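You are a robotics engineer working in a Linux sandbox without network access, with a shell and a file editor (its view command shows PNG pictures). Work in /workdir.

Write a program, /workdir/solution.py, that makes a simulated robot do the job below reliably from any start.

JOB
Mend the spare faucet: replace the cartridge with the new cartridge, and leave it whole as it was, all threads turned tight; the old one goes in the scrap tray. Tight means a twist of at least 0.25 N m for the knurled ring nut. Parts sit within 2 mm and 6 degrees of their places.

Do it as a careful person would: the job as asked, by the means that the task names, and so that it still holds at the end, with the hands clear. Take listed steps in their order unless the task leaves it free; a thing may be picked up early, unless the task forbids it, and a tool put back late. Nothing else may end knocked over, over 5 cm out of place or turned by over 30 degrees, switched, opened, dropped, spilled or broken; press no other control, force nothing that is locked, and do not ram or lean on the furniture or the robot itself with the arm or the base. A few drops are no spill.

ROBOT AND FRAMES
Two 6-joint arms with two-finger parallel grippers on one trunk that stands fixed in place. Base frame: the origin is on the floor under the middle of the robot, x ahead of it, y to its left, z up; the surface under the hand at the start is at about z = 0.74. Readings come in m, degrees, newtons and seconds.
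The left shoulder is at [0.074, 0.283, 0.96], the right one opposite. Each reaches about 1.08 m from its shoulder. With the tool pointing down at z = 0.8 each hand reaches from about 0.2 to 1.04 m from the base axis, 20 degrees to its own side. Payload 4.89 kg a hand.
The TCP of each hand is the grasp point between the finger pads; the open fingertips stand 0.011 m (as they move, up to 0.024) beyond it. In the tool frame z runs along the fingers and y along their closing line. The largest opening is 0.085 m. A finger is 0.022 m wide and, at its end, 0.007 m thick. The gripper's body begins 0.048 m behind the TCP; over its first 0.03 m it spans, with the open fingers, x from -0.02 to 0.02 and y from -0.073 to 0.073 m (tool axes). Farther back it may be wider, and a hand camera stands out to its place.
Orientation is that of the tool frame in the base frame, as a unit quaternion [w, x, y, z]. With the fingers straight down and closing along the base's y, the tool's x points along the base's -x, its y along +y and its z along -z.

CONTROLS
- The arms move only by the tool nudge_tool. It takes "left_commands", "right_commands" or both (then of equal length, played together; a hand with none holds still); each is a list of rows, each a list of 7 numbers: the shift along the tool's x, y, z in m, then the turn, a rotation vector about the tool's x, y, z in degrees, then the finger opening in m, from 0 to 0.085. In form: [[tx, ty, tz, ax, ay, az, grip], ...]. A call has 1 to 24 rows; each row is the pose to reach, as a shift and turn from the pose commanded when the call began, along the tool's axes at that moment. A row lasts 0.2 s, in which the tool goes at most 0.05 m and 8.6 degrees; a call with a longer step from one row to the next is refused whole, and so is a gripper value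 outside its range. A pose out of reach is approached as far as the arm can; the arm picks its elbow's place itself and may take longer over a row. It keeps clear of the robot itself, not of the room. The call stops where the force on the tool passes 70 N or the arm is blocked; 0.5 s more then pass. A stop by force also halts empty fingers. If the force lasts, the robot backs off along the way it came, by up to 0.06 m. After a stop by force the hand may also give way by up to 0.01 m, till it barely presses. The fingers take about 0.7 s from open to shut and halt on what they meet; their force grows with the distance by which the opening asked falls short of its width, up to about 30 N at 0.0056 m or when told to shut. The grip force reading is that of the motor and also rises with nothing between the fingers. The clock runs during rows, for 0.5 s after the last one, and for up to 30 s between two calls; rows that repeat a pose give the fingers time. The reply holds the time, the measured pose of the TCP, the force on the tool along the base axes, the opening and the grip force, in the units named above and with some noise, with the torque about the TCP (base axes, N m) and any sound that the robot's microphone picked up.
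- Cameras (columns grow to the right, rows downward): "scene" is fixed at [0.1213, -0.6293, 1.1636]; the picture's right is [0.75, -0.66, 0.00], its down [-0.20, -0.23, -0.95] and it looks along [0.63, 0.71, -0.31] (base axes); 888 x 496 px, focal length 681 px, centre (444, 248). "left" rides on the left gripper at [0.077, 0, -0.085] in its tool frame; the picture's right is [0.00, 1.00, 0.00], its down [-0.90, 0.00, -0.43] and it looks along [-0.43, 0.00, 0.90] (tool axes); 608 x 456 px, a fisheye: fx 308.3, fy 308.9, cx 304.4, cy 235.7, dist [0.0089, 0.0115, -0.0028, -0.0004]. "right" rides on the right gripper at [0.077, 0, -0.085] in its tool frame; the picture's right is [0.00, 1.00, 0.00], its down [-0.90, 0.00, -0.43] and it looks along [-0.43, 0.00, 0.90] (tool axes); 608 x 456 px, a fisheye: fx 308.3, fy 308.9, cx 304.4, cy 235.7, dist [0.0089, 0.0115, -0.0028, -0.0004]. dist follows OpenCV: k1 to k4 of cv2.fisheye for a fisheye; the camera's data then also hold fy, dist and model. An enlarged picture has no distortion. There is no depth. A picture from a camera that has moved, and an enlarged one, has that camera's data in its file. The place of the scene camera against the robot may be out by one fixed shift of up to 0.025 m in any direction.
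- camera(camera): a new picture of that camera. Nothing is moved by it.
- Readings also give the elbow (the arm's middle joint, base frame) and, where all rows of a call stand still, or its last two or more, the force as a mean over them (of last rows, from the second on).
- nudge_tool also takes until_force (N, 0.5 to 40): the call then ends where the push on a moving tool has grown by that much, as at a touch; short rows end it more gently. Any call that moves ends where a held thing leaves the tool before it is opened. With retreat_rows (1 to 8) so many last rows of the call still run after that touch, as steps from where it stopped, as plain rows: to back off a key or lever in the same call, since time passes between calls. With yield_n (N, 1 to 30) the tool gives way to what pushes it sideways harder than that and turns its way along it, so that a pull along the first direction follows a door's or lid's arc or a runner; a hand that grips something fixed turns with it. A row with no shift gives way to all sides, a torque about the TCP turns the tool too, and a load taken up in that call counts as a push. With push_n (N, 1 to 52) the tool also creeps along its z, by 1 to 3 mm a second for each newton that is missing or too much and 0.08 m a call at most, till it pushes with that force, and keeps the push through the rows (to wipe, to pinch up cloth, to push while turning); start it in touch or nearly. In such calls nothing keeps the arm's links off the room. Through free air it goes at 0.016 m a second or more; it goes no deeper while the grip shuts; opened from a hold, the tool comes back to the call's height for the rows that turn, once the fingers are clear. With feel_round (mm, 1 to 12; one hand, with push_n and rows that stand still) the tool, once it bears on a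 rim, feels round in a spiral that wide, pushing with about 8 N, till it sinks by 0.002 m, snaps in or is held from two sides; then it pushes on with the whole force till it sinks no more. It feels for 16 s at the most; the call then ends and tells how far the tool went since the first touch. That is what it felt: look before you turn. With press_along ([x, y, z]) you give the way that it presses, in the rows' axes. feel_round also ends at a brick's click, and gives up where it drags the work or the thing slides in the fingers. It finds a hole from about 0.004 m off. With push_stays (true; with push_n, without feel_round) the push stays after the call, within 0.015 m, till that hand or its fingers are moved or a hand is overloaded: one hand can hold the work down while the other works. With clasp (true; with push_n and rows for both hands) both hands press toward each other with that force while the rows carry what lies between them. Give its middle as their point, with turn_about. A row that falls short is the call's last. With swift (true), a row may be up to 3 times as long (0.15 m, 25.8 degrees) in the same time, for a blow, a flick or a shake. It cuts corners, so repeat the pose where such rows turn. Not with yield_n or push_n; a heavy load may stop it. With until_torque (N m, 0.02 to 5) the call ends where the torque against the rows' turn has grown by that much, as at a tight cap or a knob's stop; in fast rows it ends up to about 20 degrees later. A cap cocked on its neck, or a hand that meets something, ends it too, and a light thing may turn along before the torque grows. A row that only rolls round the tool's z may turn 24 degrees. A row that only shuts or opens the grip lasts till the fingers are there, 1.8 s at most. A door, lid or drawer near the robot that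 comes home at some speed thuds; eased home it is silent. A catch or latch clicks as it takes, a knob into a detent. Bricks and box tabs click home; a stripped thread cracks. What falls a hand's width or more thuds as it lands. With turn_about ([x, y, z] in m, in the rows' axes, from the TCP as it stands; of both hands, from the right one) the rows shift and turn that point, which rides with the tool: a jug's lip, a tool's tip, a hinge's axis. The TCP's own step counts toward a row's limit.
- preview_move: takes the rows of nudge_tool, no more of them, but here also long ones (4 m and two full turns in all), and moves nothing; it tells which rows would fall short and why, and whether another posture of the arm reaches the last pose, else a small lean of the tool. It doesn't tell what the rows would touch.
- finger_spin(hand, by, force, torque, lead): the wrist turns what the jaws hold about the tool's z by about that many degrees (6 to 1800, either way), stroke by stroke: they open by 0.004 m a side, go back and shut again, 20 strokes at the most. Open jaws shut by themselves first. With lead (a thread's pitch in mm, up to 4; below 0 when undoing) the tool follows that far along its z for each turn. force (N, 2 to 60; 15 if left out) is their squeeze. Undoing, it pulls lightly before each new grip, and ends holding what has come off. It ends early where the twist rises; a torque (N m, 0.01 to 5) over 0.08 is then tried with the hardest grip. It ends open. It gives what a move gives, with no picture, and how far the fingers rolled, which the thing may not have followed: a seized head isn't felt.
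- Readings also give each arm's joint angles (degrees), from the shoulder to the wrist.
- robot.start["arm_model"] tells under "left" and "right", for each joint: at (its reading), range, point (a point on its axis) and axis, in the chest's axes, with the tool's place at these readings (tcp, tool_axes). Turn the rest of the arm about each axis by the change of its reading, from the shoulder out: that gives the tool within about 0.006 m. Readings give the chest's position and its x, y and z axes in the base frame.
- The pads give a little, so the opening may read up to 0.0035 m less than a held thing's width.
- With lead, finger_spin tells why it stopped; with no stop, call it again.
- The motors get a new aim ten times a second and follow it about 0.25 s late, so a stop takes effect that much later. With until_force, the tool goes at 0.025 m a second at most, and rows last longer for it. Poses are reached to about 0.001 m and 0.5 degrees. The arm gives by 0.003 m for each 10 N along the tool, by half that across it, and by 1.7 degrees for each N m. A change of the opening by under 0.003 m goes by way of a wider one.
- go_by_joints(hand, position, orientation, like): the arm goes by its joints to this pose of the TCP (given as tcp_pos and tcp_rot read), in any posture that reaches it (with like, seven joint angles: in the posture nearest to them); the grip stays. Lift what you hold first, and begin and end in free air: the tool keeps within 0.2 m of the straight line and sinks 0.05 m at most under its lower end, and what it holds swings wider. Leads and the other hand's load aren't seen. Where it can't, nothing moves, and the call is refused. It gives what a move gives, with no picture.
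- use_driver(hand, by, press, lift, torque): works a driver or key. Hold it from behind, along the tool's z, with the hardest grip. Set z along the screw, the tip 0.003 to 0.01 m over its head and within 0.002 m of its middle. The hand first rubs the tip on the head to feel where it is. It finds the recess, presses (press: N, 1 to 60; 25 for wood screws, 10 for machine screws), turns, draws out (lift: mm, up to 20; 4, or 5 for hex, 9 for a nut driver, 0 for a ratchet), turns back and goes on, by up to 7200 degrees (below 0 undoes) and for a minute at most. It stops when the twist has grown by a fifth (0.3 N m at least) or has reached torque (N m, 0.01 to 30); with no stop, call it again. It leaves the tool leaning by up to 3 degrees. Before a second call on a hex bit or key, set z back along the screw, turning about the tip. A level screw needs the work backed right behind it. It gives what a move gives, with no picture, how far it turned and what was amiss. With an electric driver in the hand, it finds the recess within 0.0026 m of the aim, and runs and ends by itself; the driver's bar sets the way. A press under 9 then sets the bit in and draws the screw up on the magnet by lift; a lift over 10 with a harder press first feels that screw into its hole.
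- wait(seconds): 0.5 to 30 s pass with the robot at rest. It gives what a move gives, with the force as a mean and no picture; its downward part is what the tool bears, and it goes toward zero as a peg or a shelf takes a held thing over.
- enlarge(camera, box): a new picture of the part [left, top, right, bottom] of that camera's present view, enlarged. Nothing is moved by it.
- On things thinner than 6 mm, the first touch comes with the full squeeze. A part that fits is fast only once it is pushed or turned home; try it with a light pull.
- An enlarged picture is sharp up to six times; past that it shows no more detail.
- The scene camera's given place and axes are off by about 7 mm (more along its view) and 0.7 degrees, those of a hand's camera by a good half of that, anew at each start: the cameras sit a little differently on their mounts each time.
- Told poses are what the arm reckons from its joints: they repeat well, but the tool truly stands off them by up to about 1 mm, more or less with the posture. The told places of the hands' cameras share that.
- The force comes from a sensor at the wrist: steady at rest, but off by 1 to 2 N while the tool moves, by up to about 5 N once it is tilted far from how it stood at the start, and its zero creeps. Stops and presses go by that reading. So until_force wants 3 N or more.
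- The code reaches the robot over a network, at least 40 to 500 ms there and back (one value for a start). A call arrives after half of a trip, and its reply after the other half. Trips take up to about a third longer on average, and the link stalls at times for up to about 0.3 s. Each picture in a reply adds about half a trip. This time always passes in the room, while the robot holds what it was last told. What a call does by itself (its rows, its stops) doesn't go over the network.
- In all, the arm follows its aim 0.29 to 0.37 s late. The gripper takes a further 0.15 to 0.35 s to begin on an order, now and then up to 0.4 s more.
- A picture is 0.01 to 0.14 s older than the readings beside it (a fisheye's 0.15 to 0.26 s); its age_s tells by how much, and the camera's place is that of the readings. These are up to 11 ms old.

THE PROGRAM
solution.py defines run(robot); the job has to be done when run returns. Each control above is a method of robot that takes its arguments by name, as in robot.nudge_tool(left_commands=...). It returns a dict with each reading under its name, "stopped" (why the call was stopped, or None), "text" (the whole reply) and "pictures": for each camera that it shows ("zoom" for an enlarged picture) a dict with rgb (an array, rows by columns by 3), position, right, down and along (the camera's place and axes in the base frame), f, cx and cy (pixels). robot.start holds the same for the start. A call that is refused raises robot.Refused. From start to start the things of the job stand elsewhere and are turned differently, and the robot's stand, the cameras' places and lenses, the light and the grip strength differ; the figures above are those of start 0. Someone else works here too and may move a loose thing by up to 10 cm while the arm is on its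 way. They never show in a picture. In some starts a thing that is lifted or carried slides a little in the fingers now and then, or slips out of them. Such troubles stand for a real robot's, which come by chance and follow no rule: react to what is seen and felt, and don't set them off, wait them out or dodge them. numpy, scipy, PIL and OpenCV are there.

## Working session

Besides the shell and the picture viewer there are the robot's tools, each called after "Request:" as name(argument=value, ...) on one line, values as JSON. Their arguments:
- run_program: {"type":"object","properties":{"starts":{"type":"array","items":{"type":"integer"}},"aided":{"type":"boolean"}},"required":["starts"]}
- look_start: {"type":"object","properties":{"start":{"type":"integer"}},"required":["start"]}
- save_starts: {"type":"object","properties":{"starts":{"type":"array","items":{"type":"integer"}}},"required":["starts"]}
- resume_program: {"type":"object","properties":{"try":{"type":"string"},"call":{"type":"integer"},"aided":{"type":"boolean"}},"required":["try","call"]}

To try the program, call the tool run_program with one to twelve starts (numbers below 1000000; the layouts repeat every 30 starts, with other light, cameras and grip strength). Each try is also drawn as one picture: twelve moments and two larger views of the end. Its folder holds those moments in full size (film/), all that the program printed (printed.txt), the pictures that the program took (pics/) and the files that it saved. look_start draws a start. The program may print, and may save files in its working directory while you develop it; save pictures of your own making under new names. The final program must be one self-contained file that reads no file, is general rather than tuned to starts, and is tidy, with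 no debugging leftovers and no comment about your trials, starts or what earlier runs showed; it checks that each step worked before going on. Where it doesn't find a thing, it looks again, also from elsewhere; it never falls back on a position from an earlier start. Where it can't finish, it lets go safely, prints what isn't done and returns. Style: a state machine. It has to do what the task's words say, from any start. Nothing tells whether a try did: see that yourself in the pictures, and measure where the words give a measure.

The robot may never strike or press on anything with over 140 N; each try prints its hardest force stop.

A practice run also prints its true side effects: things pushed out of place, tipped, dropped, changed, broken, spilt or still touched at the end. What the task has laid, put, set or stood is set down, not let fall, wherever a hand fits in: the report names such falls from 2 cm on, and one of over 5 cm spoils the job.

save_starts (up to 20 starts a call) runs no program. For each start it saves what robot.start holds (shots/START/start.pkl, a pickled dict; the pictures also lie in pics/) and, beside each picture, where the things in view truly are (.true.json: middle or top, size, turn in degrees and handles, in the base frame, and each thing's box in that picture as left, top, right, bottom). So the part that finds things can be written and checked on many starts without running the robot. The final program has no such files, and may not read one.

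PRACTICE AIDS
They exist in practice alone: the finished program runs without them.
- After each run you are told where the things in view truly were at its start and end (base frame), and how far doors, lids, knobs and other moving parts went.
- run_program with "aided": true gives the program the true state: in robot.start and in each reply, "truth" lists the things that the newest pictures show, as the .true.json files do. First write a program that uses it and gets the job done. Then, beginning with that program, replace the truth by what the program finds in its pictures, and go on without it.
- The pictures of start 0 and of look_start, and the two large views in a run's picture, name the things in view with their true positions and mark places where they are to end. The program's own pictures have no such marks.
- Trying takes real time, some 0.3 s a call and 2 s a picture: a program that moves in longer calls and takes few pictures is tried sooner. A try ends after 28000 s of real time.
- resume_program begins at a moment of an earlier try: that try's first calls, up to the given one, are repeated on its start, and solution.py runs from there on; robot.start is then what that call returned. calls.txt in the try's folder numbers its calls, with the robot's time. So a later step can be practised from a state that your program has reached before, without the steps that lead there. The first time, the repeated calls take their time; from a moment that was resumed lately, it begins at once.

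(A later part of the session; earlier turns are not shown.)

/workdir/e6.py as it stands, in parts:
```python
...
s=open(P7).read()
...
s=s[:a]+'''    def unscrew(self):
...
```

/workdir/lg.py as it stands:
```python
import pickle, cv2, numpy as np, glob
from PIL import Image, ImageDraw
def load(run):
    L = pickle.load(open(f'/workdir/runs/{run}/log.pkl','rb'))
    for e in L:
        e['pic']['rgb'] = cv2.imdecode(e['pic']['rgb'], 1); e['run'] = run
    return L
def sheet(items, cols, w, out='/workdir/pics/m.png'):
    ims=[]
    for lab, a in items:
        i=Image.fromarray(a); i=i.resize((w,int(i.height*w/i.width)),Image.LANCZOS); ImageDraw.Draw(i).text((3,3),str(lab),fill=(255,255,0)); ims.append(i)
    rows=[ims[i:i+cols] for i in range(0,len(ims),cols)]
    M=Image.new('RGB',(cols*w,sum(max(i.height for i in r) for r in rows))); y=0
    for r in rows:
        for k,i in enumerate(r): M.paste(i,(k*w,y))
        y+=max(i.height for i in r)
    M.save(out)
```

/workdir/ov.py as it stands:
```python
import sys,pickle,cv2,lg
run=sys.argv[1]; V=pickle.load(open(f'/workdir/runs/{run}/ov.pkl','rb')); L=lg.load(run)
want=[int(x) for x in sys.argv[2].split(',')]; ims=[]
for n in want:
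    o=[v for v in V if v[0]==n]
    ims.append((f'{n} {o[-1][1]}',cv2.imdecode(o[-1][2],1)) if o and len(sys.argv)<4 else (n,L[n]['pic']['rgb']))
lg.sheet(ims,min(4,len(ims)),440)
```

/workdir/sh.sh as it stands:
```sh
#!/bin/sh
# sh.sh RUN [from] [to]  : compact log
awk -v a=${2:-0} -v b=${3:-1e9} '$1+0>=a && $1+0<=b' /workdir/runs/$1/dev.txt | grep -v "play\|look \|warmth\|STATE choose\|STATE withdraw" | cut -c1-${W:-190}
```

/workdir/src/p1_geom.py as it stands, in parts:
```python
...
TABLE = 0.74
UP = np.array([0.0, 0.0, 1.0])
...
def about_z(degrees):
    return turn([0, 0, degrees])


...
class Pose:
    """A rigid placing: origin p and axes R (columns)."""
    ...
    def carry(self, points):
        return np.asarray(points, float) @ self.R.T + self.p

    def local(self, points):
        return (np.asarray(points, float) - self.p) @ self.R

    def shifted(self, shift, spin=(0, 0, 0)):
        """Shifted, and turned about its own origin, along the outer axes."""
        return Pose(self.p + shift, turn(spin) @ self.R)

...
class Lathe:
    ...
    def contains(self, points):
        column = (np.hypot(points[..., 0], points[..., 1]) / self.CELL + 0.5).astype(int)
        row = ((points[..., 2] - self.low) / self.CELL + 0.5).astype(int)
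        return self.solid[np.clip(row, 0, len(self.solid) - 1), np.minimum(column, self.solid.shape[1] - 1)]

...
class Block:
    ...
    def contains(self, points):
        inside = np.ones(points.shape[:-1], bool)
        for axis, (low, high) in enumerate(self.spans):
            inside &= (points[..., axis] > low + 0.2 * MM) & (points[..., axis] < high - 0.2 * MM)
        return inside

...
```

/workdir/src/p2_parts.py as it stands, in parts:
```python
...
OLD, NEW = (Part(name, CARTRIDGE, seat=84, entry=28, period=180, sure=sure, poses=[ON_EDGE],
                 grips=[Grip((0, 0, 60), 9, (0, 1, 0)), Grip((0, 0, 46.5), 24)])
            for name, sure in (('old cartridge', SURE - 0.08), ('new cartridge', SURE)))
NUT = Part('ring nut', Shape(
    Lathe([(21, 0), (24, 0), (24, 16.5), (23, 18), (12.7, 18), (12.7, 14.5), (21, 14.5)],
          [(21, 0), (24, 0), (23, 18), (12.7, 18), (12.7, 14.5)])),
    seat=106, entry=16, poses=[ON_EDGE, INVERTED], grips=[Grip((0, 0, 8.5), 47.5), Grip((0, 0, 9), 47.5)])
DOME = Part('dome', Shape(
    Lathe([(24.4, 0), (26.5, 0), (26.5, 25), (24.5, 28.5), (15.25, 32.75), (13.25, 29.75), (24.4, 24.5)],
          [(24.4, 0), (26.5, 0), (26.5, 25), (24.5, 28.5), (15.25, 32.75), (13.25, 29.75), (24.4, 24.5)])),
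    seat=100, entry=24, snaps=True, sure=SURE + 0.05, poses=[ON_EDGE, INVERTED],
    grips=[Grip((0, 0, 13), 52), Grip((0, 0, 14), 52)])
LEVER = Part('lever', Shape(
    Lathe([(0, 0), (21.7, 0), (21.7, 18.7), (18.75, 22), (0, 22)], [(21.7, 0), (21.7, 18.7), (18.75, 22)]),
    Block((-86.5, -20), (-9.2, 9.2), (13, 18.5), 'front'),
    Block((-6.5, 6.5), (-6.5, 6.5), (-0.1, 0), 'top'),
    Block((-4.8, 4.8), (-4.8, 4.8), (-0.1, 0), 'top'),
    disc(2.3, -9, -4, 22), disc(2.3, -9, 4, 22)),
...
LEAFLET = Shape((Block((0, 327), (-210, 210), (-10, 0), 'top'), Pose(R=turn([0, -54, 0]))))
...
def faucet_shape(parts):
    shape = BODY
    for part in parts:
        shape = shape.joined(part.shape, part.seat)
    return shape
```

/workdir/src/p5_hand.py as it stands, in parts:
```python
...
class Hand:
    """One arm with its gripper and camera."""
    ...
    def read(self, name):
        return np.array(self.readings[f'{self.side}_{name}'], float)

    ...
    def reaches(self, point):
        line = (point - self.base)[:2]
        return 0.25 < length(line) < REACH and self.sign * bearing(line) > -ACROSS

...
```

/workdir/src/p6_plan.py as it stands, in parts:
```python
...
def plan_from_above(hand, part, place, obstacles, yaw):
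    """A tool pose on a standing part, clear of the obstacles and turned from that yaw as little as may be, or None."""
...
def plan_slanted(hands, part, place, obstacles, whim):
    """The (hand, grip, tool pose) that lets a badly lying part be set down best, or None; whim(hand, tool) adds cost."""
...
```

```bash
cd /workdir && ls runs/033_start124; cat runs/033_start124/printed.txt; W=220 ./sh.sh 033_start124 | head -90
```

```text
calls.txt
dev.txt
film
film.png
log.pkl
ov.pkl
pics
printed.txt
solution.py
inject new cartridge fit [0.7   0.034 0.94 ]
fit: the new cartridge slipped out of the fingers
turn_up: there is no room to take the new cartridge
turn_up: there is no room to take the new cartridge
turn_up: there is no room to take the new cartridge
turn_up: there is no room to take the new cartridge
turn_up: there is no room to take the new cartridge
turn_up: there is no room to take the new cartridge
turn_up: there is no room to take the new cartridge
turn_up: there is no room to take the new cartridge
Stopping: too many setbacks with the new cartridge.
Not done: the new cartridge is not fitted anew; the ring nut is not fitted anew; the dome is not fitted anew; the lever is not fitted anew.
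t 1348.5 cpu 629
   0.0 STATE look_round None
   4.8   tray (817.2 -318.0 740.0 y74.5 t0.0) None
   4.8   fixture (893.5 -1.6 740.1 y-4.2 t0.0) 0.5s
   4.8   fixture (728.7 364.1 739.3 y3.7 t0.0) 1.1s
   8.5   tray (817.5 -317.5 740.0 y74.1 t0.0) None
  14.5   faucet 0.76 (694.5 -4.9 732.8 y18.7 t0.0) T[[0.65, -0.022, 0.796] y19.0 t0 z0.74] 3.3s
  14.5 STATE grasp lever
  21.6   faucet 0.76 (694.2 -5.4 735.6 y19.1 t0.0) T[[0.65, -0.022, 0.796] y19.0 t0 z0.74] 3.4s
  27.8   faucet 0.84 (694.0 -11.9 734.2 y18.9 t0.0) T[[0.65, -0.022, 0.796] y19.0 t0 z0.74] 2.3s
  33.8   faucet 0.91 (688.6 -4.2 735.1 y18.8 t0.0) T[[0.65, -0.022, 0.796] y19.0 t0 z0.74] 2.3s
  41.2   mount [-4.7  1.7 -3.9] [0.5  0.15 0.04] (691.0 -8.2 740.0 y18.8 t0.0)
  43.9   faucet 0.91 (690.9 -8.1 740.0 y18.8 t0.0) T[[0.65, -0.022, 0.796] y19.0 t0 z0.74] 2.1s
  51.9   faucet 0.86 (691.1 -8.1 740.0 y18.7 t0.0) T[[0.65, -0.022, 0.796] y19.0 t0 z0.74] 2.1s
  56.4 STATE lift lever
  56.4     ['heard: pop']
  59.9 STATE park lever
  64.4   load (0.0 0.0 24.3 y180.0 t180.0) world (511.2 -2.7 915.8 y-0.1 t0.3) match 0.49 T[[0.477, -0.002, 0.927] y0.0 t1 z0.915] 1.1s
  64.4   rehearse True left [0.51 0.   0.76] [0. 0. 0.]
  64.4   rehearse True left [ 0.51 -0.02  0.76] [0. 0. 0.]
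  64.4   rehearse True left [0.49 0.   0.76] [0. 0. 0.]
  64.4   rehearse True left [ 0.49 -0.02  0.76] [0. 0. 0.]
  64.4   rehearse True left [ 0.51 -0.04  0.76] [0. 0. 0.]
  64.4   rehearse True left [0.47 0.   0.76] [0. 0. 0.]
  64.4   rehearse True left [ 0.49 -0.04  0.76] [0. 0. 0.]
  64.4   rehearse True left [0.49 0.04 0.76] [0. 0. 0.]
  64.4   rehearse True left [ 0.47 -0.04  0.76] [0. 0. 0.]
  64.4   rehearse True left [ 0.49 -0.06  0.76] [0. 0. 0.]
  64.4   rehearse True left [0.49 0.06 0.76] [0. 0. 0.]
  64.4   rehearse True left [ 0.47 -0.06  0.76] [0. 0. 0.]
  64.4   rehearse True left [ 0.51 -0.08  0.76] [0. 0. 0.]
  64.4   rehearse True left [ 0.49 -0.08  0.76] [0. 0. 0.]
  64.4   spot (492.4 -80.0 740.1 y0.0 t0.0) [0. 0. 0.] j7 38 1.8s
  70.5   carry [array([ 0.51, -0.  ,  0.94]), array([ 0.49, -0.08,  0.82]), array([ 0.49, -0.08,  0.8 ])] 0.1s
  78.2   rehearse True left [ 0.49 -0.08  0.81] [-0.  0.  0.]
  82.2 STATE grasp dome
  85.2   faucet 0.94 (690.7 -8.1 740.0 y18.9 t0.0) T[[0.65, -0.022, 0.796] y19.0 t0 z0.74] 1.3s
  93.8   faucet 0.88 (691.3 -8.1 740.0 y18.8 t0.0) T[[0.65, -0.022, 0.796] y19.0 t0 z0.74] 1.3s
  93.8     ['heard: pop']
  97.3 STATE lift dome
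 100.9 STATE park dome
 105.5   load (0.0 0.0 27.8 y180.0 t180.0) world (511.8 -4.4 911.8 y0.2 t0.2) match 0.41 T[[0.511, -0.004, 0.928] y0.0 t0 z0.912] 0.6s
 105.5   rehearse True left [0.48 0.   0.77] [0. 0. 0.]
 105.5   rehearse True left [0.46 0.   0.77] [0. 0. 0.]
 105.5   rehearse True left [0.48 0.02 0.77] [0. 0. 0.]
 105.5   spot (480.0 20.0 740.0 y-30.0 t0.0) [0. 0. 0.] j7 0 0.5s
 109.1   carry [array([ 0.51, -0.  ,  0.94]), array([0.48, 0.02, 0.82]), array([0.48, 0.02, 0.81])] 0.1s
 116.8   rehearse True left [0.48 0.02 0.82] [-0. -0.  0.]
 120.8 STATE grasp ring nut
 124.0   faucet 0.93 (690.7 -8.3 740.0 y18.8 t0.0) T[[0.65, -0.022, 0.796] y19.0 t0 z0.74] 0.9s
 132.1   faucet 0.89 (691.2 -7.9 740.1 y18.8 t0.0) T[[0.65, -0.022, 0.796] y19.0 t0 z0.74] 0.9s
 135.5 STATE unscrew ring nut
 175.8 STATE lift ring nut
 179.5 STATE park ring nut
 186.0   load (0.0 0.0 23.6 y180.0 t180.0) world (511.4 -4.3 917.1 y-0.2 t0.1) match 0.46 T[[0.511, -0.003, 0.926] y252.0 t0 z0.917] 0.4s
 186.0   rehearse True left [0.52 0.   0.76] [0. 0. 0.]
 186.0   rehearse True left [0.54 0.   0.76] [0. 0. 0.]
 186.0   rehearse True left [0.54 0.   0.76] [0. 0. 0.]
 186.0   rehearse True left [0.44 0.06 0.76] [0. 0. 0.]
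 186.0   rehearse True left [0.44 0.06 0.76] [0. 0. 0.]
 186.0   rehearse True left [ 0.44 -0.08  0.76] [0. 0. 0.]
 186.0   rehearse True left [0.44 0.08 0.76] [0. 0. 0.]
 186.0   rehearse True left [0.44 0.08 0.76] [0. 0. 0.]
 186.0   rehearse True left [0.46 0.1  0.76] [0. 0. 0.]
 186.0   rehearse True left [0.52 0.1  0.76] [0. 0. 0.]
 186.0   rehearse True left [0.44 0.1  0.76] [0. 0. 0.]
 186.0   rehearse True left [0.54 0.1  0.76] [0. 0. 0.]
 186.0   spot (540.0 100.0 740.0 y-30.0 t0.0) [0. 0. 0.] j7 -10 7.3s
 197.0   carry [array([ 0.51, -0.  ,  0.94]), array([0.54, 0.1 , 0.82]), array([0.54, 0.1 , 0.8 ])] 0.1s
 204.3   rehearse True left [0.54 0.1  0.81] [ 0. -0.  0.]
 208.3 STATE grasp old cartridge
 216.3   faucet 0.89 (687.0 -5.8 747.5 y19.1 t0.0) T[[0.65, -0.022, 0.796] y19.0 t0 z0.74] 0.8s
 219.9   faucet 0.86 (693.1 -5.8 748.1 y19.1 t0.0) T[[0.65, -0.022, 0.796] y19.0 t0 z0.74] 0.8s
 224.3   faucet 0.86 (686.3 -12.5 749.0 y19.1 t0.0) T[[0.65, -0.022, 0.796] y19.0 t0 z0.74] 0.8s
 228.1   mount [-3.2 -0.3  8.5] [ 0.35 -0.25 -0.14] (690.0 -9.4 740.0 y19.1 t0.0)
 230.7   faucet 0.94 (689.8 -9.4 740.1 y19.2 t0.0) T[[0.65, -0.022, 0.796] y19.0 t0 z0.74] 0.8s
 237.5   faucet 0.93 (689.8 -9.3 740.1 y19.2 t0.0) T[[0.65, -0.022, 0.796] y19.0 t0 z0.74] 0.8s
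 240.1 STATE lift old cartridge
 243.6 STATE scrap old cartridge
 248.2   tray (816.9 -329.3 740.0 y74.7 t0.0) [0.818, -0.328, 0.75]
 250.3   tray (817.2 -329.4 740.0 y74.6 t0.0) [0.818, -0.328, 0.75]
 251.5   load (0.0 0.0 74.8 y180.0 t180.0) world (816.9 -329.3 865.4 y-0.0 t0.3) match 0.33 T[[0.818, -0.329, 0.9] y0.0 t0 z0.865] 1.4s
 254.6   carry [array([ 0.82, -0.33,  0.94]), array([ 0.82, -0.33,  0.85])] 0.1s
 261.6   rehearse True right [ 0.82 -0.33  0.87] [-0.  0.  0.]
 266.6   part old cartridge 0.93 (816.6 -330.4 744.9 y-179.8 t0.0) mid[ 816.6 -330.4  779.4] T[[0.817, -0.33, 0.779] y0.0 t0 z0.744] 1.3s
 269.1   tray (817.1 -329.3 740.0 y74.5 t0.0) [0.818, -0.328, 0.75]
 269.1 STATE search new cartridge
 275.1   tray (816.6 -310.2 740.0 y73.7 t0.0) [0.818, -0.328, 0.75]
 277.3   glance new cartridge 0.76 (724.8 145.8 741.5 y-1.2 t0.6) T[[0.725, 0.145, 0.775] y248.0 t0 z0.74] 1.8s
 284.7   part new cartridge 0.89 (725.7 145.1 738.7 y67.2 t0.2) mid[725.7 145.2 773.2] T[[0.725, 0.145, 0.775] y248.0 t0 z0.74] 2.3s
 284.7   IDENT new cartridge 0.89 (725.7 145.2 740.0 y67.2 t0.0) mid[725.7 145.2 774.5] T[[0.725, 0.145, 0.775] y248.0 t0 z0.74] 6.5s
```

```bash
cd /workdir && W=220 ./sh.sh 033_start124 300 480 | grep -v rehearse | head -60
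```

```text
 305.7   part new cartridge 0.83 (725.6 145.3 739.9 y67.6 t0.0) mid[725.6 145.3 774.4] T[[0.725, 0.145, 0.775] y248.0 t0 z0.74] 1.4s
 308.8 STATE lift new cartridge
 308.8   WAY [0. 0. 4.] 0.0s
 314.9 STATE fit new cartridge
 316.7 INJECT new cartridge fit l p[699.8  33.9 939.5] yaw 33.2 lean 0 w 9.2 F[-0.1 -0.1 -1. ] Tz 0.00
 320.0 TROUBLE Dropped('the new cartridge slipped out of the fingers') T[[0.653, 0.025, 0.769] y199.0 t90 z0.743]
 321.5 STATE search new cartridge
 324.3   faucet 0.94 (691.1 -8.4 740.0 y18.8 t0.0) T[[0.65, -0.022, 0.796] y19.0 t0 z0.74] 0.6s
 324.3   part new cartridge 0.56 (691.5 -7.5 829.3 y78.7 t12.6) mid[690.1 -14.9 863. ] T[[0.653, 0.025, 0.769] y199.0 t90 z0.743] 3.2s
 324.3   on faucet new cartridge None T[[0.653, 0.025, 0.769] y199.0 t90 z0.743]
 332.4   tray (814.2 -322.3 740.0 y74.1 t0.0) [0.818, -0.328, 0.75]
 334.6   glance new cartridge 0.61 (665.7 49.4 758.4 y-63.3 t87.1) T[[0.653, 0.025, 0.769] y199.0 t90 z0.743] 1.7s
 337.6   glance new cartridge 0.34 (490.6 24.4 752.1 y0.1 t2.0) T[[0.653, 0.025, 0.769] y199.0 t90 z0.743] 1.8s
 340.5   glance new cartridge 0.34 (547.7 98.4 740.2 y0.1 t0.9) T[[0.653, 0.025, 0.769] y199.0 t90 z0.743] 1.8s
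 343.5   glance new cartridge 0.24 (556.9 245.0 757.4 y-9.6 t90.0) T[[0.653, 0.025, 0.769] y199.0 t90 z0.743] 1.8s
 346.5   glance new cartridge 0.38 (495.6 -72.8 746.6 y-0.1 t0.9) T[[0.653, 0.025, 0.769] y199.0 t90 z0.743] 1.6s
 354.3   part new cartridge 0.32 (674.8 41.5 762.6 y-83.2 t69.7) mid[677.1   9.2 774.6] T[[0.653, 0.025, 0.769] y199.0 t90 z0.743] 0.2s
 354.3   part new cartridge 0.33 (665.7 52.8 781.0 y-0.1 t113.5) mid[677.1  23.3 767.3] T[[0.653, 0.025, 0.769] y199.0 t90 z0.743] 3.1s
 354.3   part new cartridge 0.27 (664.6 22.4 797.5 y-124.8 t140.9) mid[682.4  34.9 770.7] T[[0.653, 0.025, 0.769] y199.0 t90 z0.743] 0.2s
 354.3   IDENT new cartridge 0.46 (666.2 53.0 779.3 y162.1 t111.7) mid[677.6  23.  766.5] T[[0.653, 0.025, 0.769] y199.0 t90 z0.743] 16.0s
 376.5   part new cartridge 0.38 (475.4 -84.5 801.5 y171.6 t140.0) mid[497.1 -89.  775.1] T[[0.653, 0.025, 0.769] y199.0 t90 z0.743] 2.0s
 376.5   part new cartridge 0.36 (497.9 -76.6 732.4 y-3.8 t15.7) mid[489.8 -81.2 765.6] T[[0.653, 0.025, 0.769] y199.0 t90 z0.743] 2.2s
 376.5   part new cartridge 0.44 (484.1 -91.3 777.3 y71.7 t142.5) mid[495.3 -73.5 749.9] T[[0.653, 0.025, 0.769] y199.0 t90 z0.743] 2.3s
 376.5   IDENT new cartridge 0.44 (484.1 -91.3 797.9 y71.7 t142.5) mid[495.3 -73.5 770.6] T[[0.653, 0.025, 0.769] y199.0 t90 z0.743] 20.0s
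 400.6   tray (817.0 -320.3 740.0 y73.5 t0.0) [0.818, -0.328, 0.75]
 402.8   glance new cartridge 0.67 (686.0 36.5 768.9 y132.7 t89.8) T[[0.653, 0.025, 0.769] y199.0 t90 z0.743] 1.7s
 410.7   part new cartridge 0.75 (686.1 36.0 768.5 y108.5 t89.9) mid[653.4  25.1 768.6] T[[0.653, 0.025, 0.769] y199.0 t90 z0.743] 2.4s
 410.7   part new cartridge 0.33 (676.4 9.0 776.2 y165.4 t123.9) mid[680.8  37.2 757. ] T[[0.653, 0.025, 0.769] y199.0 t90 z0.743] 2.3s
 410.7   part new cartridge 0.32 (685.9 14.8 790.7 y-60.0 t134.8) mid[674.1  36.3 766.4] T[[0.653, 0.025, 0.769] y199.0 t90 z0.743] 0.2s
 410.7   IDENT new cartridge 0.75 (686.1 36.0 768.6 y108.3 t90.0) mid[653.4  25.1 768.6] T[[0.653, 0.025, 0.769] y199.0 t90 z0.743] 19.0s
 410.7 STATE grasp new cartridge
 410.7 STATE turn_up new cartridge
 410.7   PLAN None 4.2s
 410.7 TROUBLE Setback('there is no room to take the new cartridge') T[[0.653, 0.025, 0.769] y199.0 t90 z0.743]
 435.0 STATE search new cartridge
 438.0   faucet 0.91 (691.4 -8.3 740.0 y18.7 t0.0) T[[0.65, -0.022, 0.796] y19.0 t0 z0.74] 0.6s
 438.0   part new cartridge 0.53 (696.1 -9.7 823.0 y109.2 t12.3) mid[688.9  -8.3 856.7] T[[0.653, 0.025, 0.769] y199.0 t90 z0.743] 3.6s
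 438.0   on faucet new cartridge None T[[0.653, 0.025, 0.769] y199.0 t90 z0.743]
 445.9   tray (814.2 -322.4 740.0 y74.5 t0.0) [0.818, -0.328, 0.75]
 448.1   glance new cartridge 0.58 (685.3 36.2 770.3 y-145.3 t89.2) T[[0.653, 0.025, 0.769] y199.0 t90 z0.743] 1.8s
 451.1   glance new cartridge 0.32 (492.1 22.3 751.8 y0.1 t2.5) T[[0.653, 0.025, 0.769] y199.0 t90 z0.743] 1.6s
 454.0   glance new cartridge 0.37 (546.1 98.8 740.1 y-0.1 t2.6) T[[0.653, 0.025, 0.769] y199.0 t90 z0.743] 1.8s
 457.0   glance new cartridge 0.38 (495.6 -72.8 746.4 y-0.1 t0.9) T[[0.653, 0.025, 0.769] y199.0 t90 z0.743] 1.8s
 459.9   glance new cartridge 0.38 (495.6 -72.7 746.8 y-0.1 t1.0) T[[0.653, 0.025, 0.769] y199.0 t90 z0.743] 1.7s
 467.1   part new cartridge 0.76 (686.2 36.3 768.0 y108.6 t90.0) mid[653.5  25.3 768. ] T[[0.653, 0.025, 0.769] y199.0 t90 z0.743] 2.7s
 467.1   part new cartridge 0.36 (667.0 2.3 741.8 y2.0 t11.0) mid[673.4   0.7 775.7] T[[0.653, 0.025, 0.769] y199.0 t90 z0.743] 2.5s
 467.1   part new cartridge 0.42 (660.1 49.8 786.7 y157.7 t124.6) mid[676.7  26.8 767.1] T[[0.653, 0.025, 0.769] y199.0 t90 z0.743] 2.3s
 467.1   IDENT new cartridge 0.76 (686.2 36.3 768.0 y108.6 t90.0) mid[653.5  25.3 768. ] T[[0.653, 0.025, 0.769] y199.0 t90 z0.743] 21.6s
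 467.1 STATE grasp new cartridge
 467.1 STATE turn_up new cartridge
 467.1   PLAN None 4.2s
 467.1 TROUBLE Setback('there is no room to take the new cartridge') T[[0.653, 0.025, 0.769] y199.0 t90 z0.743]
```

```bash
cd /workdir && grep -n "look " runs/033_start124/dev.txt | awk '$2>395 && $2<412' ; python3 - <<'E'
import lg
L=lg.load('033_start124')
idx=[i for i,e in enumerate(L) if e['part']=='new cartridge' and e['tag']=='search']
print(idx[:30])
E
```

```text
286: 400.6   look 45 left wide
288: 402.8   look 46 left zoom
292: 408.0   look 47 left zoom
294: 410.7   look 48 left zoom
[28, 29, 30, 31, 34, 35, 36, 37, 38, 39, 40, 41, 42, 43, 44, 45, 46, 47, 48, 49, 50, 51, 52, 53, 54, 55, 56, 57, 58, 59]
```

```bash
cd /workdir && python3 ov.py 033_start124 45,46,47,48 raw
```

```text
(no output)
```

View /workdir/pics/m.png

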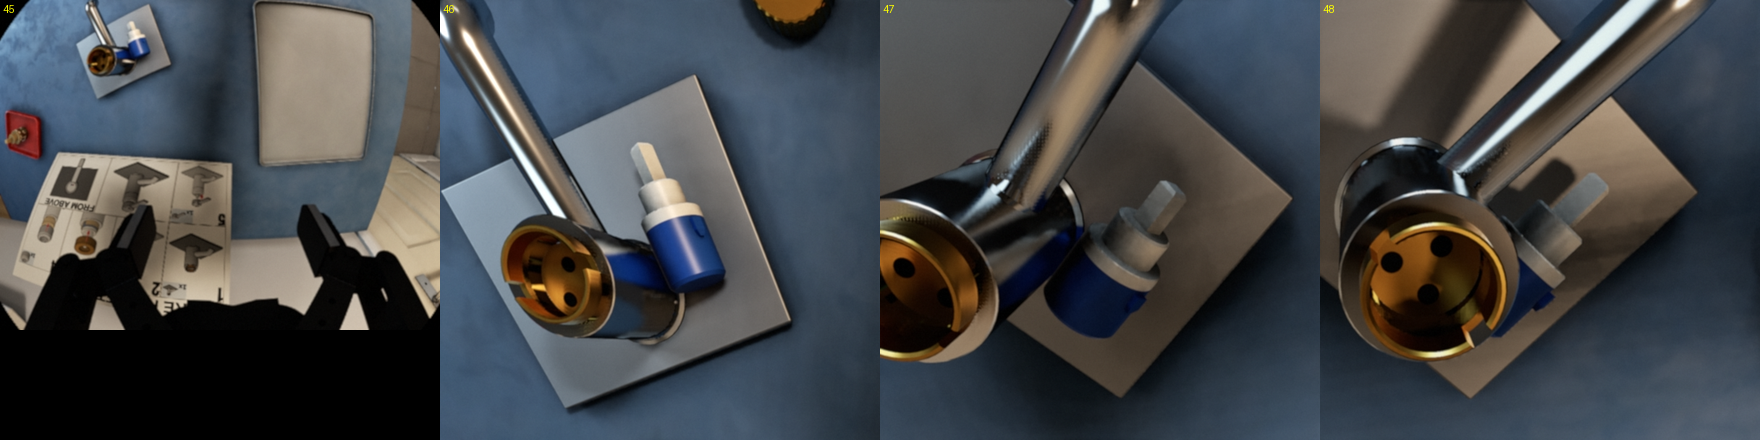

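```bash
cd /workdir && for d in runs/*; do if [ -f $d/printed.txt ]; then s=$(grep -c "slipped" $d/printed.txt); i=$(grep -c "^inject" $d/printed.txt); echo "$(basename $d) slip=$s inj=$i"; fi; done | awk '{split($2,a,"=");split($3,b,"="); split($1,c,"_"); n[c[1]]++; if (a[2]>b[2]) {r[c[1]]=r[c[1]] " " c[2]}} END {for (k in n) print k, n[k], r[k]}' | sort
```

```text
003 1 
004 1 
005 1 
006 1 
007 1 
008 1 
009 3 
010 1 
011 1 
012 1 
013 1 
014 1 
015 1 
016 1 
017 1 
018 3 
019 8 
020 2  start34
021 2 
022 12  start35 start36 start40
023 12  start71
024 2  start32
025 4  start34
026 6  start46 start49 start73
027 6  start78 start79
028 6  start95
029 1 
030 6  start96 start99
031 6 
032 8 
033 10  start125 start131 start132
```

```bash
cd /workdir && for d in runs/02[0-9]_* runs/03[0-9]_*; do [ -f $d/dev.txt ] && awk -v n=$(basename $d) '/INJECT|inject/ {inj=$1} /STATE/ {st=$3} /faucet 0/ {f=$0} /TROUBLE Dropped/ { if ($1-inj>12 || inj=="") { match(f,/T\[\[[^]]*\] y[-0-9.]*/); print n, st, substr($0,1,170), "F", substr(f,RSTART,RLENGTH)} }' $d/dev.txt; done | sed 's/TROUBLE Dropped(.the //; s/ slipped out of the fingers.)//' | cut -c1-190
```

```text
020_start34 park  174.7 ring nut T[[0.479, -0.1, 0.749] y221.0 t0 z0.74] F T[[0.65, -0.022, 0.796] y19.0
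022_start35 lift  664.9 dome T[[0.436, 0.03, 0.757] y0.0 t0 z0.74] F T[[0.607, 0.097, 0.796] y7.0
022_start36 park   94.7 dome T[[0.587, -0.019, 0.757] y0.0 t0 z0.74] F T[[0.759, -0.029, 0.796] y-17.0
022_start36 park  162.2 ring nut T[[0.707, -0.062, 0.761] y153.0 t180 z0.752] F T[[0.759, -0.029, 0.796] y-17.0
022_start40 lift  279.3 new cartridge T[[0.64, 0.392, 0.762] y268.0 t90 z0.735] F T[[0.649, -0.095, 0.796] y18.0
023_start71 lift  105.8 dome T[[0.459, -0.053, 0.757] y90.0 t180 z0.74] F T[[0.721, 0.023, 0.796] y11.0
023_start71 lift  174.6 ring nut T[[0.762, 0.032, 0.859] y21.0 t0 z0.85] F T[[0.721, 0.023, 0.796] y11.0
024_start32 lift  493.8 lever T[[0.387, -0.054, 0.751] y233.0 t180 z0.74] F T[[0.555, 0.028, 0.796] y-4.0
024_start32 lift  721.2 lever T[[0.386, -0.16, 0.751] y178.0 t180 z0.74] F T[[0.555, 0.028, 0.796] y-4.0
025_start34 lift  447.7 old cartridge T[[0.465, -0.138, 0.758] y228.0 t90 z0.736] F T[[0.65, -0.022, 0.796] y19.0
025_start34 lift  660.9 new cartridge T[[0.646, 0.156, 0.759] y102.0 t101 z0.731] F T[[0.65, -0.022, 0.796] y19.0
026_start46 park   61.5 lever T[[0.608, -0.247, 0.76] y-78.0 t170 z0.739] F T[[0.588, -0.052, 0.796] y-20.0
026_start46 park  157.5 dome T[[0.419, -0.039, 0.757] y-40.0 t0 z0.74] F T[[0.588, -0.052, 0.796] y-20.0
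026_start46 park  259.9 ring nut T[[0.387, 0.114, 0.749] y207.0 t0 z0.74] F T[[0.588, -0.052, 0.796] y-20.0
026_start46 lift  430.3 ring nut T[[0.396, 0.063, 0.749] y167.0 t0 z0.74] F T[[0.588, -0.052, 0.796] y-20.0
026_start46 fit  636.0 dome T[[0.433, -0.042, 0.757] y-73.0 t0 z0.74] F T[[0.589, -0.052, 0.796] y-20.0
026_start49 park   70.7 lever T[[0.467, -0.102, 0.751] y-16.0 t0 z0.74] F T[[0.676, 0.042, 0.796] y-60.0
026_start49 park  162.3 dome T[[0.478, -0.001, 0.757] y-30.0 t0 z0.74] F T[[0.676, 0.042, 0.796] y-60.0
026_start49 lift  254.2 ring nut T[[0.697, 0.006, 0.859] y28.0 t0 z0.85] F T[[0.676, 0.042, 0.796] y-60.0
026_start73 lift   59.1 lever T[[0.631, 0.102, 0.758] y178.0 t89 z0.728] F T[[0.736, 0.021, 0.796] y-1.0
026_start73 park  232.1 ring nut T[[0.584, -0.007, 0.749] y-28.0 t180 z0.74] F T[[0.736, 0.021, 0.796] y-1.0
026_start73 park  867.5 lever T[[0.686, -0.413, 0.751] y-73.0 t180 z0.74] F T[[0.737, 0.021, 0.796] y0.0
027_start78 park  299.6 dome T[[0.628, -0.259, 0.767] y132.0 t90 z0.732] F T[[0.74, -0.025, 0.796] y0.0
027_start79 lift   68.7 lever T[[0.445, 0.036, 0.751] y-68.0 t0 z0.74] F T[[0.676, 0.042, 0.796] y-60.0
027_start79 park  222.4 dome T[[0.622, 0.035, 0.768] y71.0 t180 z0.752] F T[[0.676, 0.042, 0.796] y-60.0
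027_start79 park  386.4 dome T[[0.598, -0.076, 0.767] y229.0 t90 z0.739] F T[[0.676, 0.042, 0.796] y-60.0
028_start95 park  365.5 dome T[[0.492, 0.109, 0.76] y251.0 t164 z0.736] F T[[0.607, 0.097, 0.796] y7.0
030_start96 lift  179.2 ring nut T[[0.799, -0.042, 0.859] y17.0 t0 z0.85] F T[[0.759, -0.029, 0.796] y-17.0
030_start99 park  104.0 dome T[[0.583, -0.005, 0.757] y-29.0 t0 z0.74] F T[[0.775, -0.021, 0.796] y39.0
032_start106 fit  425.5 ring nut T[[0.576, -0.147, 0.758] y189.0 t25 z0.737] F T[[0.588, -0.052, 0.796] y-20.0
032_start106 park  529.6 ring nut T[[0.483, 0.035, 0.884] y-65.0 t26 z0.862] F T[[0.588, -0.052, 0.796] y-20.0
032_start107 fit  561.0 dome T[[0.626, 0.011, 0.857] y-7.0 t0 z0.84] F T[[0.604, -0.025, 0.796] y59.0
033_start125 fit 1353.3 new cartridge T[[0.586, 0.234, 0.758] y163.0 t90 z0.732] F T[[0.619, 0.099, 0.796] y7.0
033_start127 lift  462.3 ring nut T[[0.422, -0.216, 0.749] y-27.0 t180 z0.74] F T[[0.631, 0.025, 0.796] y48.0
033_start127 park  529.7 ring nut T[[0.421, -0.215, 0.749] y-19.0 t180 z0.74] F T[[0.631, 0.025, 0.796] y48.0
033_start131 park   83.5 lever T[[0.483, -0.078, 0.751] y0.0 t0 z0.74] F T[[0.721, 0.024, 0.796] y11.0
033_start131 park  341.6 ring nut T[[0.56, 0.15, 0.784] y168.0 t32 z0.762] F T[[0.721, 0.024, 0.796] y11.0
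033_start131 fit 1476.6 ring nut T[[0.588, 0.122, 0.749] y163.0 t180 z0.74] F T[[0.731, 0.025, 0.796] y12.0
033_start132 lift  821.5 dome T[[0.46, 0.081, 0.756] y-29.0 t0 z0.74] F T[[0.624, 0.052, 0.796] y19.0
033_start132 park 1029.7 lever T[[0.486, 0.102, 0.751] y79.0 t180 z0.74] F T[[0.624, 0.052, 0.796] y19.0
033_start132 park 1110.5 lever T[[0.395, 0.032, 0.751] y253.0 t0 z0.74] F T[[0.624, 0.052, 0.796] y19.0
```

```bash
cd /workdir && cat > c0.py <<'E'
exec(open('/workdir/dv.py').read())
S0=pickle.load(open(sorted(glob.glob('/workdir/shots/*/start.pkl'))[0],'rb'))
class FakeRobot:
    start=S0
    def preview_move(self,**k): return {'text':''}
def mkhands(): 
    r=dict(S0); return [Hand(FakeRobot(),s,r) for s in ('left','right')]
def scene(rng,part):
    fa=Pose([rng.uniform(0.63,0.8),rng.uniform(-0.08,0.12),TABLE],about_z(rng.uniform(-60,60)))
    fitted={OLD:[],NEW:[],NUT:[NEW],DOME:[NEW,NUT],LEVER:[NEW,NUT,DOME]}[part]
    shape=faucet_shape(fitted)
    ob=np.vstack([fa.carry(shape.hull),Pose([0.9,0,TABLE]).carry(LEAFLET.hull)])
    kinds=sorted({tuple(np.round(r.R[2],1)) for r in part.rests})
    while True:
        k=kinds[rng.integers(len(kinds))]; rs=[r for r in part.rests if tuple(np.round(r.R[2],1))==k]
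        loc=rs[rng.integers(len(rs))].shifted([rng.uniform(-0.16,0.07),rng.uniform(-0.11,0.11),-TABLE])
        m=loc.carry(part.middle); on=-0.085<m[0]<0.0447 and abs(m[1])<0.085
        if on: loc=loc.shifted(UP*0.012)
        H=loc.carry(part.shape.hull)
        if H[:,2].min()<0.011 and ((H[:,0]>-0.086)&(H[:,0]<0.046)&(np.abs(H[:,1])<0.086)&(H[:,2]<0.0115)).any(): continue
        if any(p.contains(pl.local(H)).any() for p,pl in shape.pieces): continue
        if any(p.contains(pl.local(loc.local(shape.hull))).any() for p,pl in part.shape.pieces): continue
        if np.hypot(H[:,0],H[:,1]).min()<0.027: continue
        return fa,fitted,ob,loc,k,on
def graspable(hands,part,place,ob):
    if place.tilt<35 and any(plan_from_above(h,part,place,ob,0) for h in hands if h.reaches(place.p)): return 'above'
    return 'slant' if plan_slanted(hands,part,place,ob,lambda h,t:0) else None
E
cat > c1.py <<'E'
exec(open('/workdir/c0.py').read())
hands=mkhands(); rng=np.random.default_rng(int(sys.argv[1])); out=[]
for i in range(int(sys.argv[2])):
    part=[NEW,NUT,DOME,LEVER][i%4]
    fa,fitted,ob,loc,k,on=scene(rng,part); place=fa*loc; t=time.time()
    g=graspable(hands,part,place,ob)
    out.append((part.name,(fa.p,fa.R),[p.name for p in fitted],(loc.p,loc.R),g,on))
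    print(part.name,'tilt %.0f'%loc.tilt,'plate' if on else 'table',(loc.carry(part.middle)*1000).round(),g,'%.1fs'%(time.time()-t),flush=True)
pickle.dump(out,open('cov%s.pkl'%sys.argv[1],'wb'))
E
(OMP_NUM_THREADS=1 timeout 560 python3 c1.py 1 100 > o1.txt 2>&1 &  OMP_NUM_THREADS=1 timeout 560 python3 c1.py 2 100 > o2.txt 2>&1; wait); cat o1.txt o2.txt | grep -c . ; cat o1.txt o2.txt | grep None | sort; cat o1.txt o2.txt | grep -c plate
```

```text
200
dome tilt 90 plate [-76.  34.  38.] None 23.1s
lever tilt 0 plate [-24. -41.  23.] None 7.8s
lever tilt 180 plate [-42.  50.  23.] None 4.2s
new cartridge tilt 90 plate [-16.  43.  29.] None 3.7s
new cartridge tilt 90 plate [-3. 63. 29.] None 2.8s
new cartridge tilt 90 plate [-63.  46.  29.] None 2.8s
ring nut tilt 180 plate [-51.  16.  21.] None 42.1s
ring nut tilt 180 plate [-70.  -1.  21.] None 54.2s
91
```

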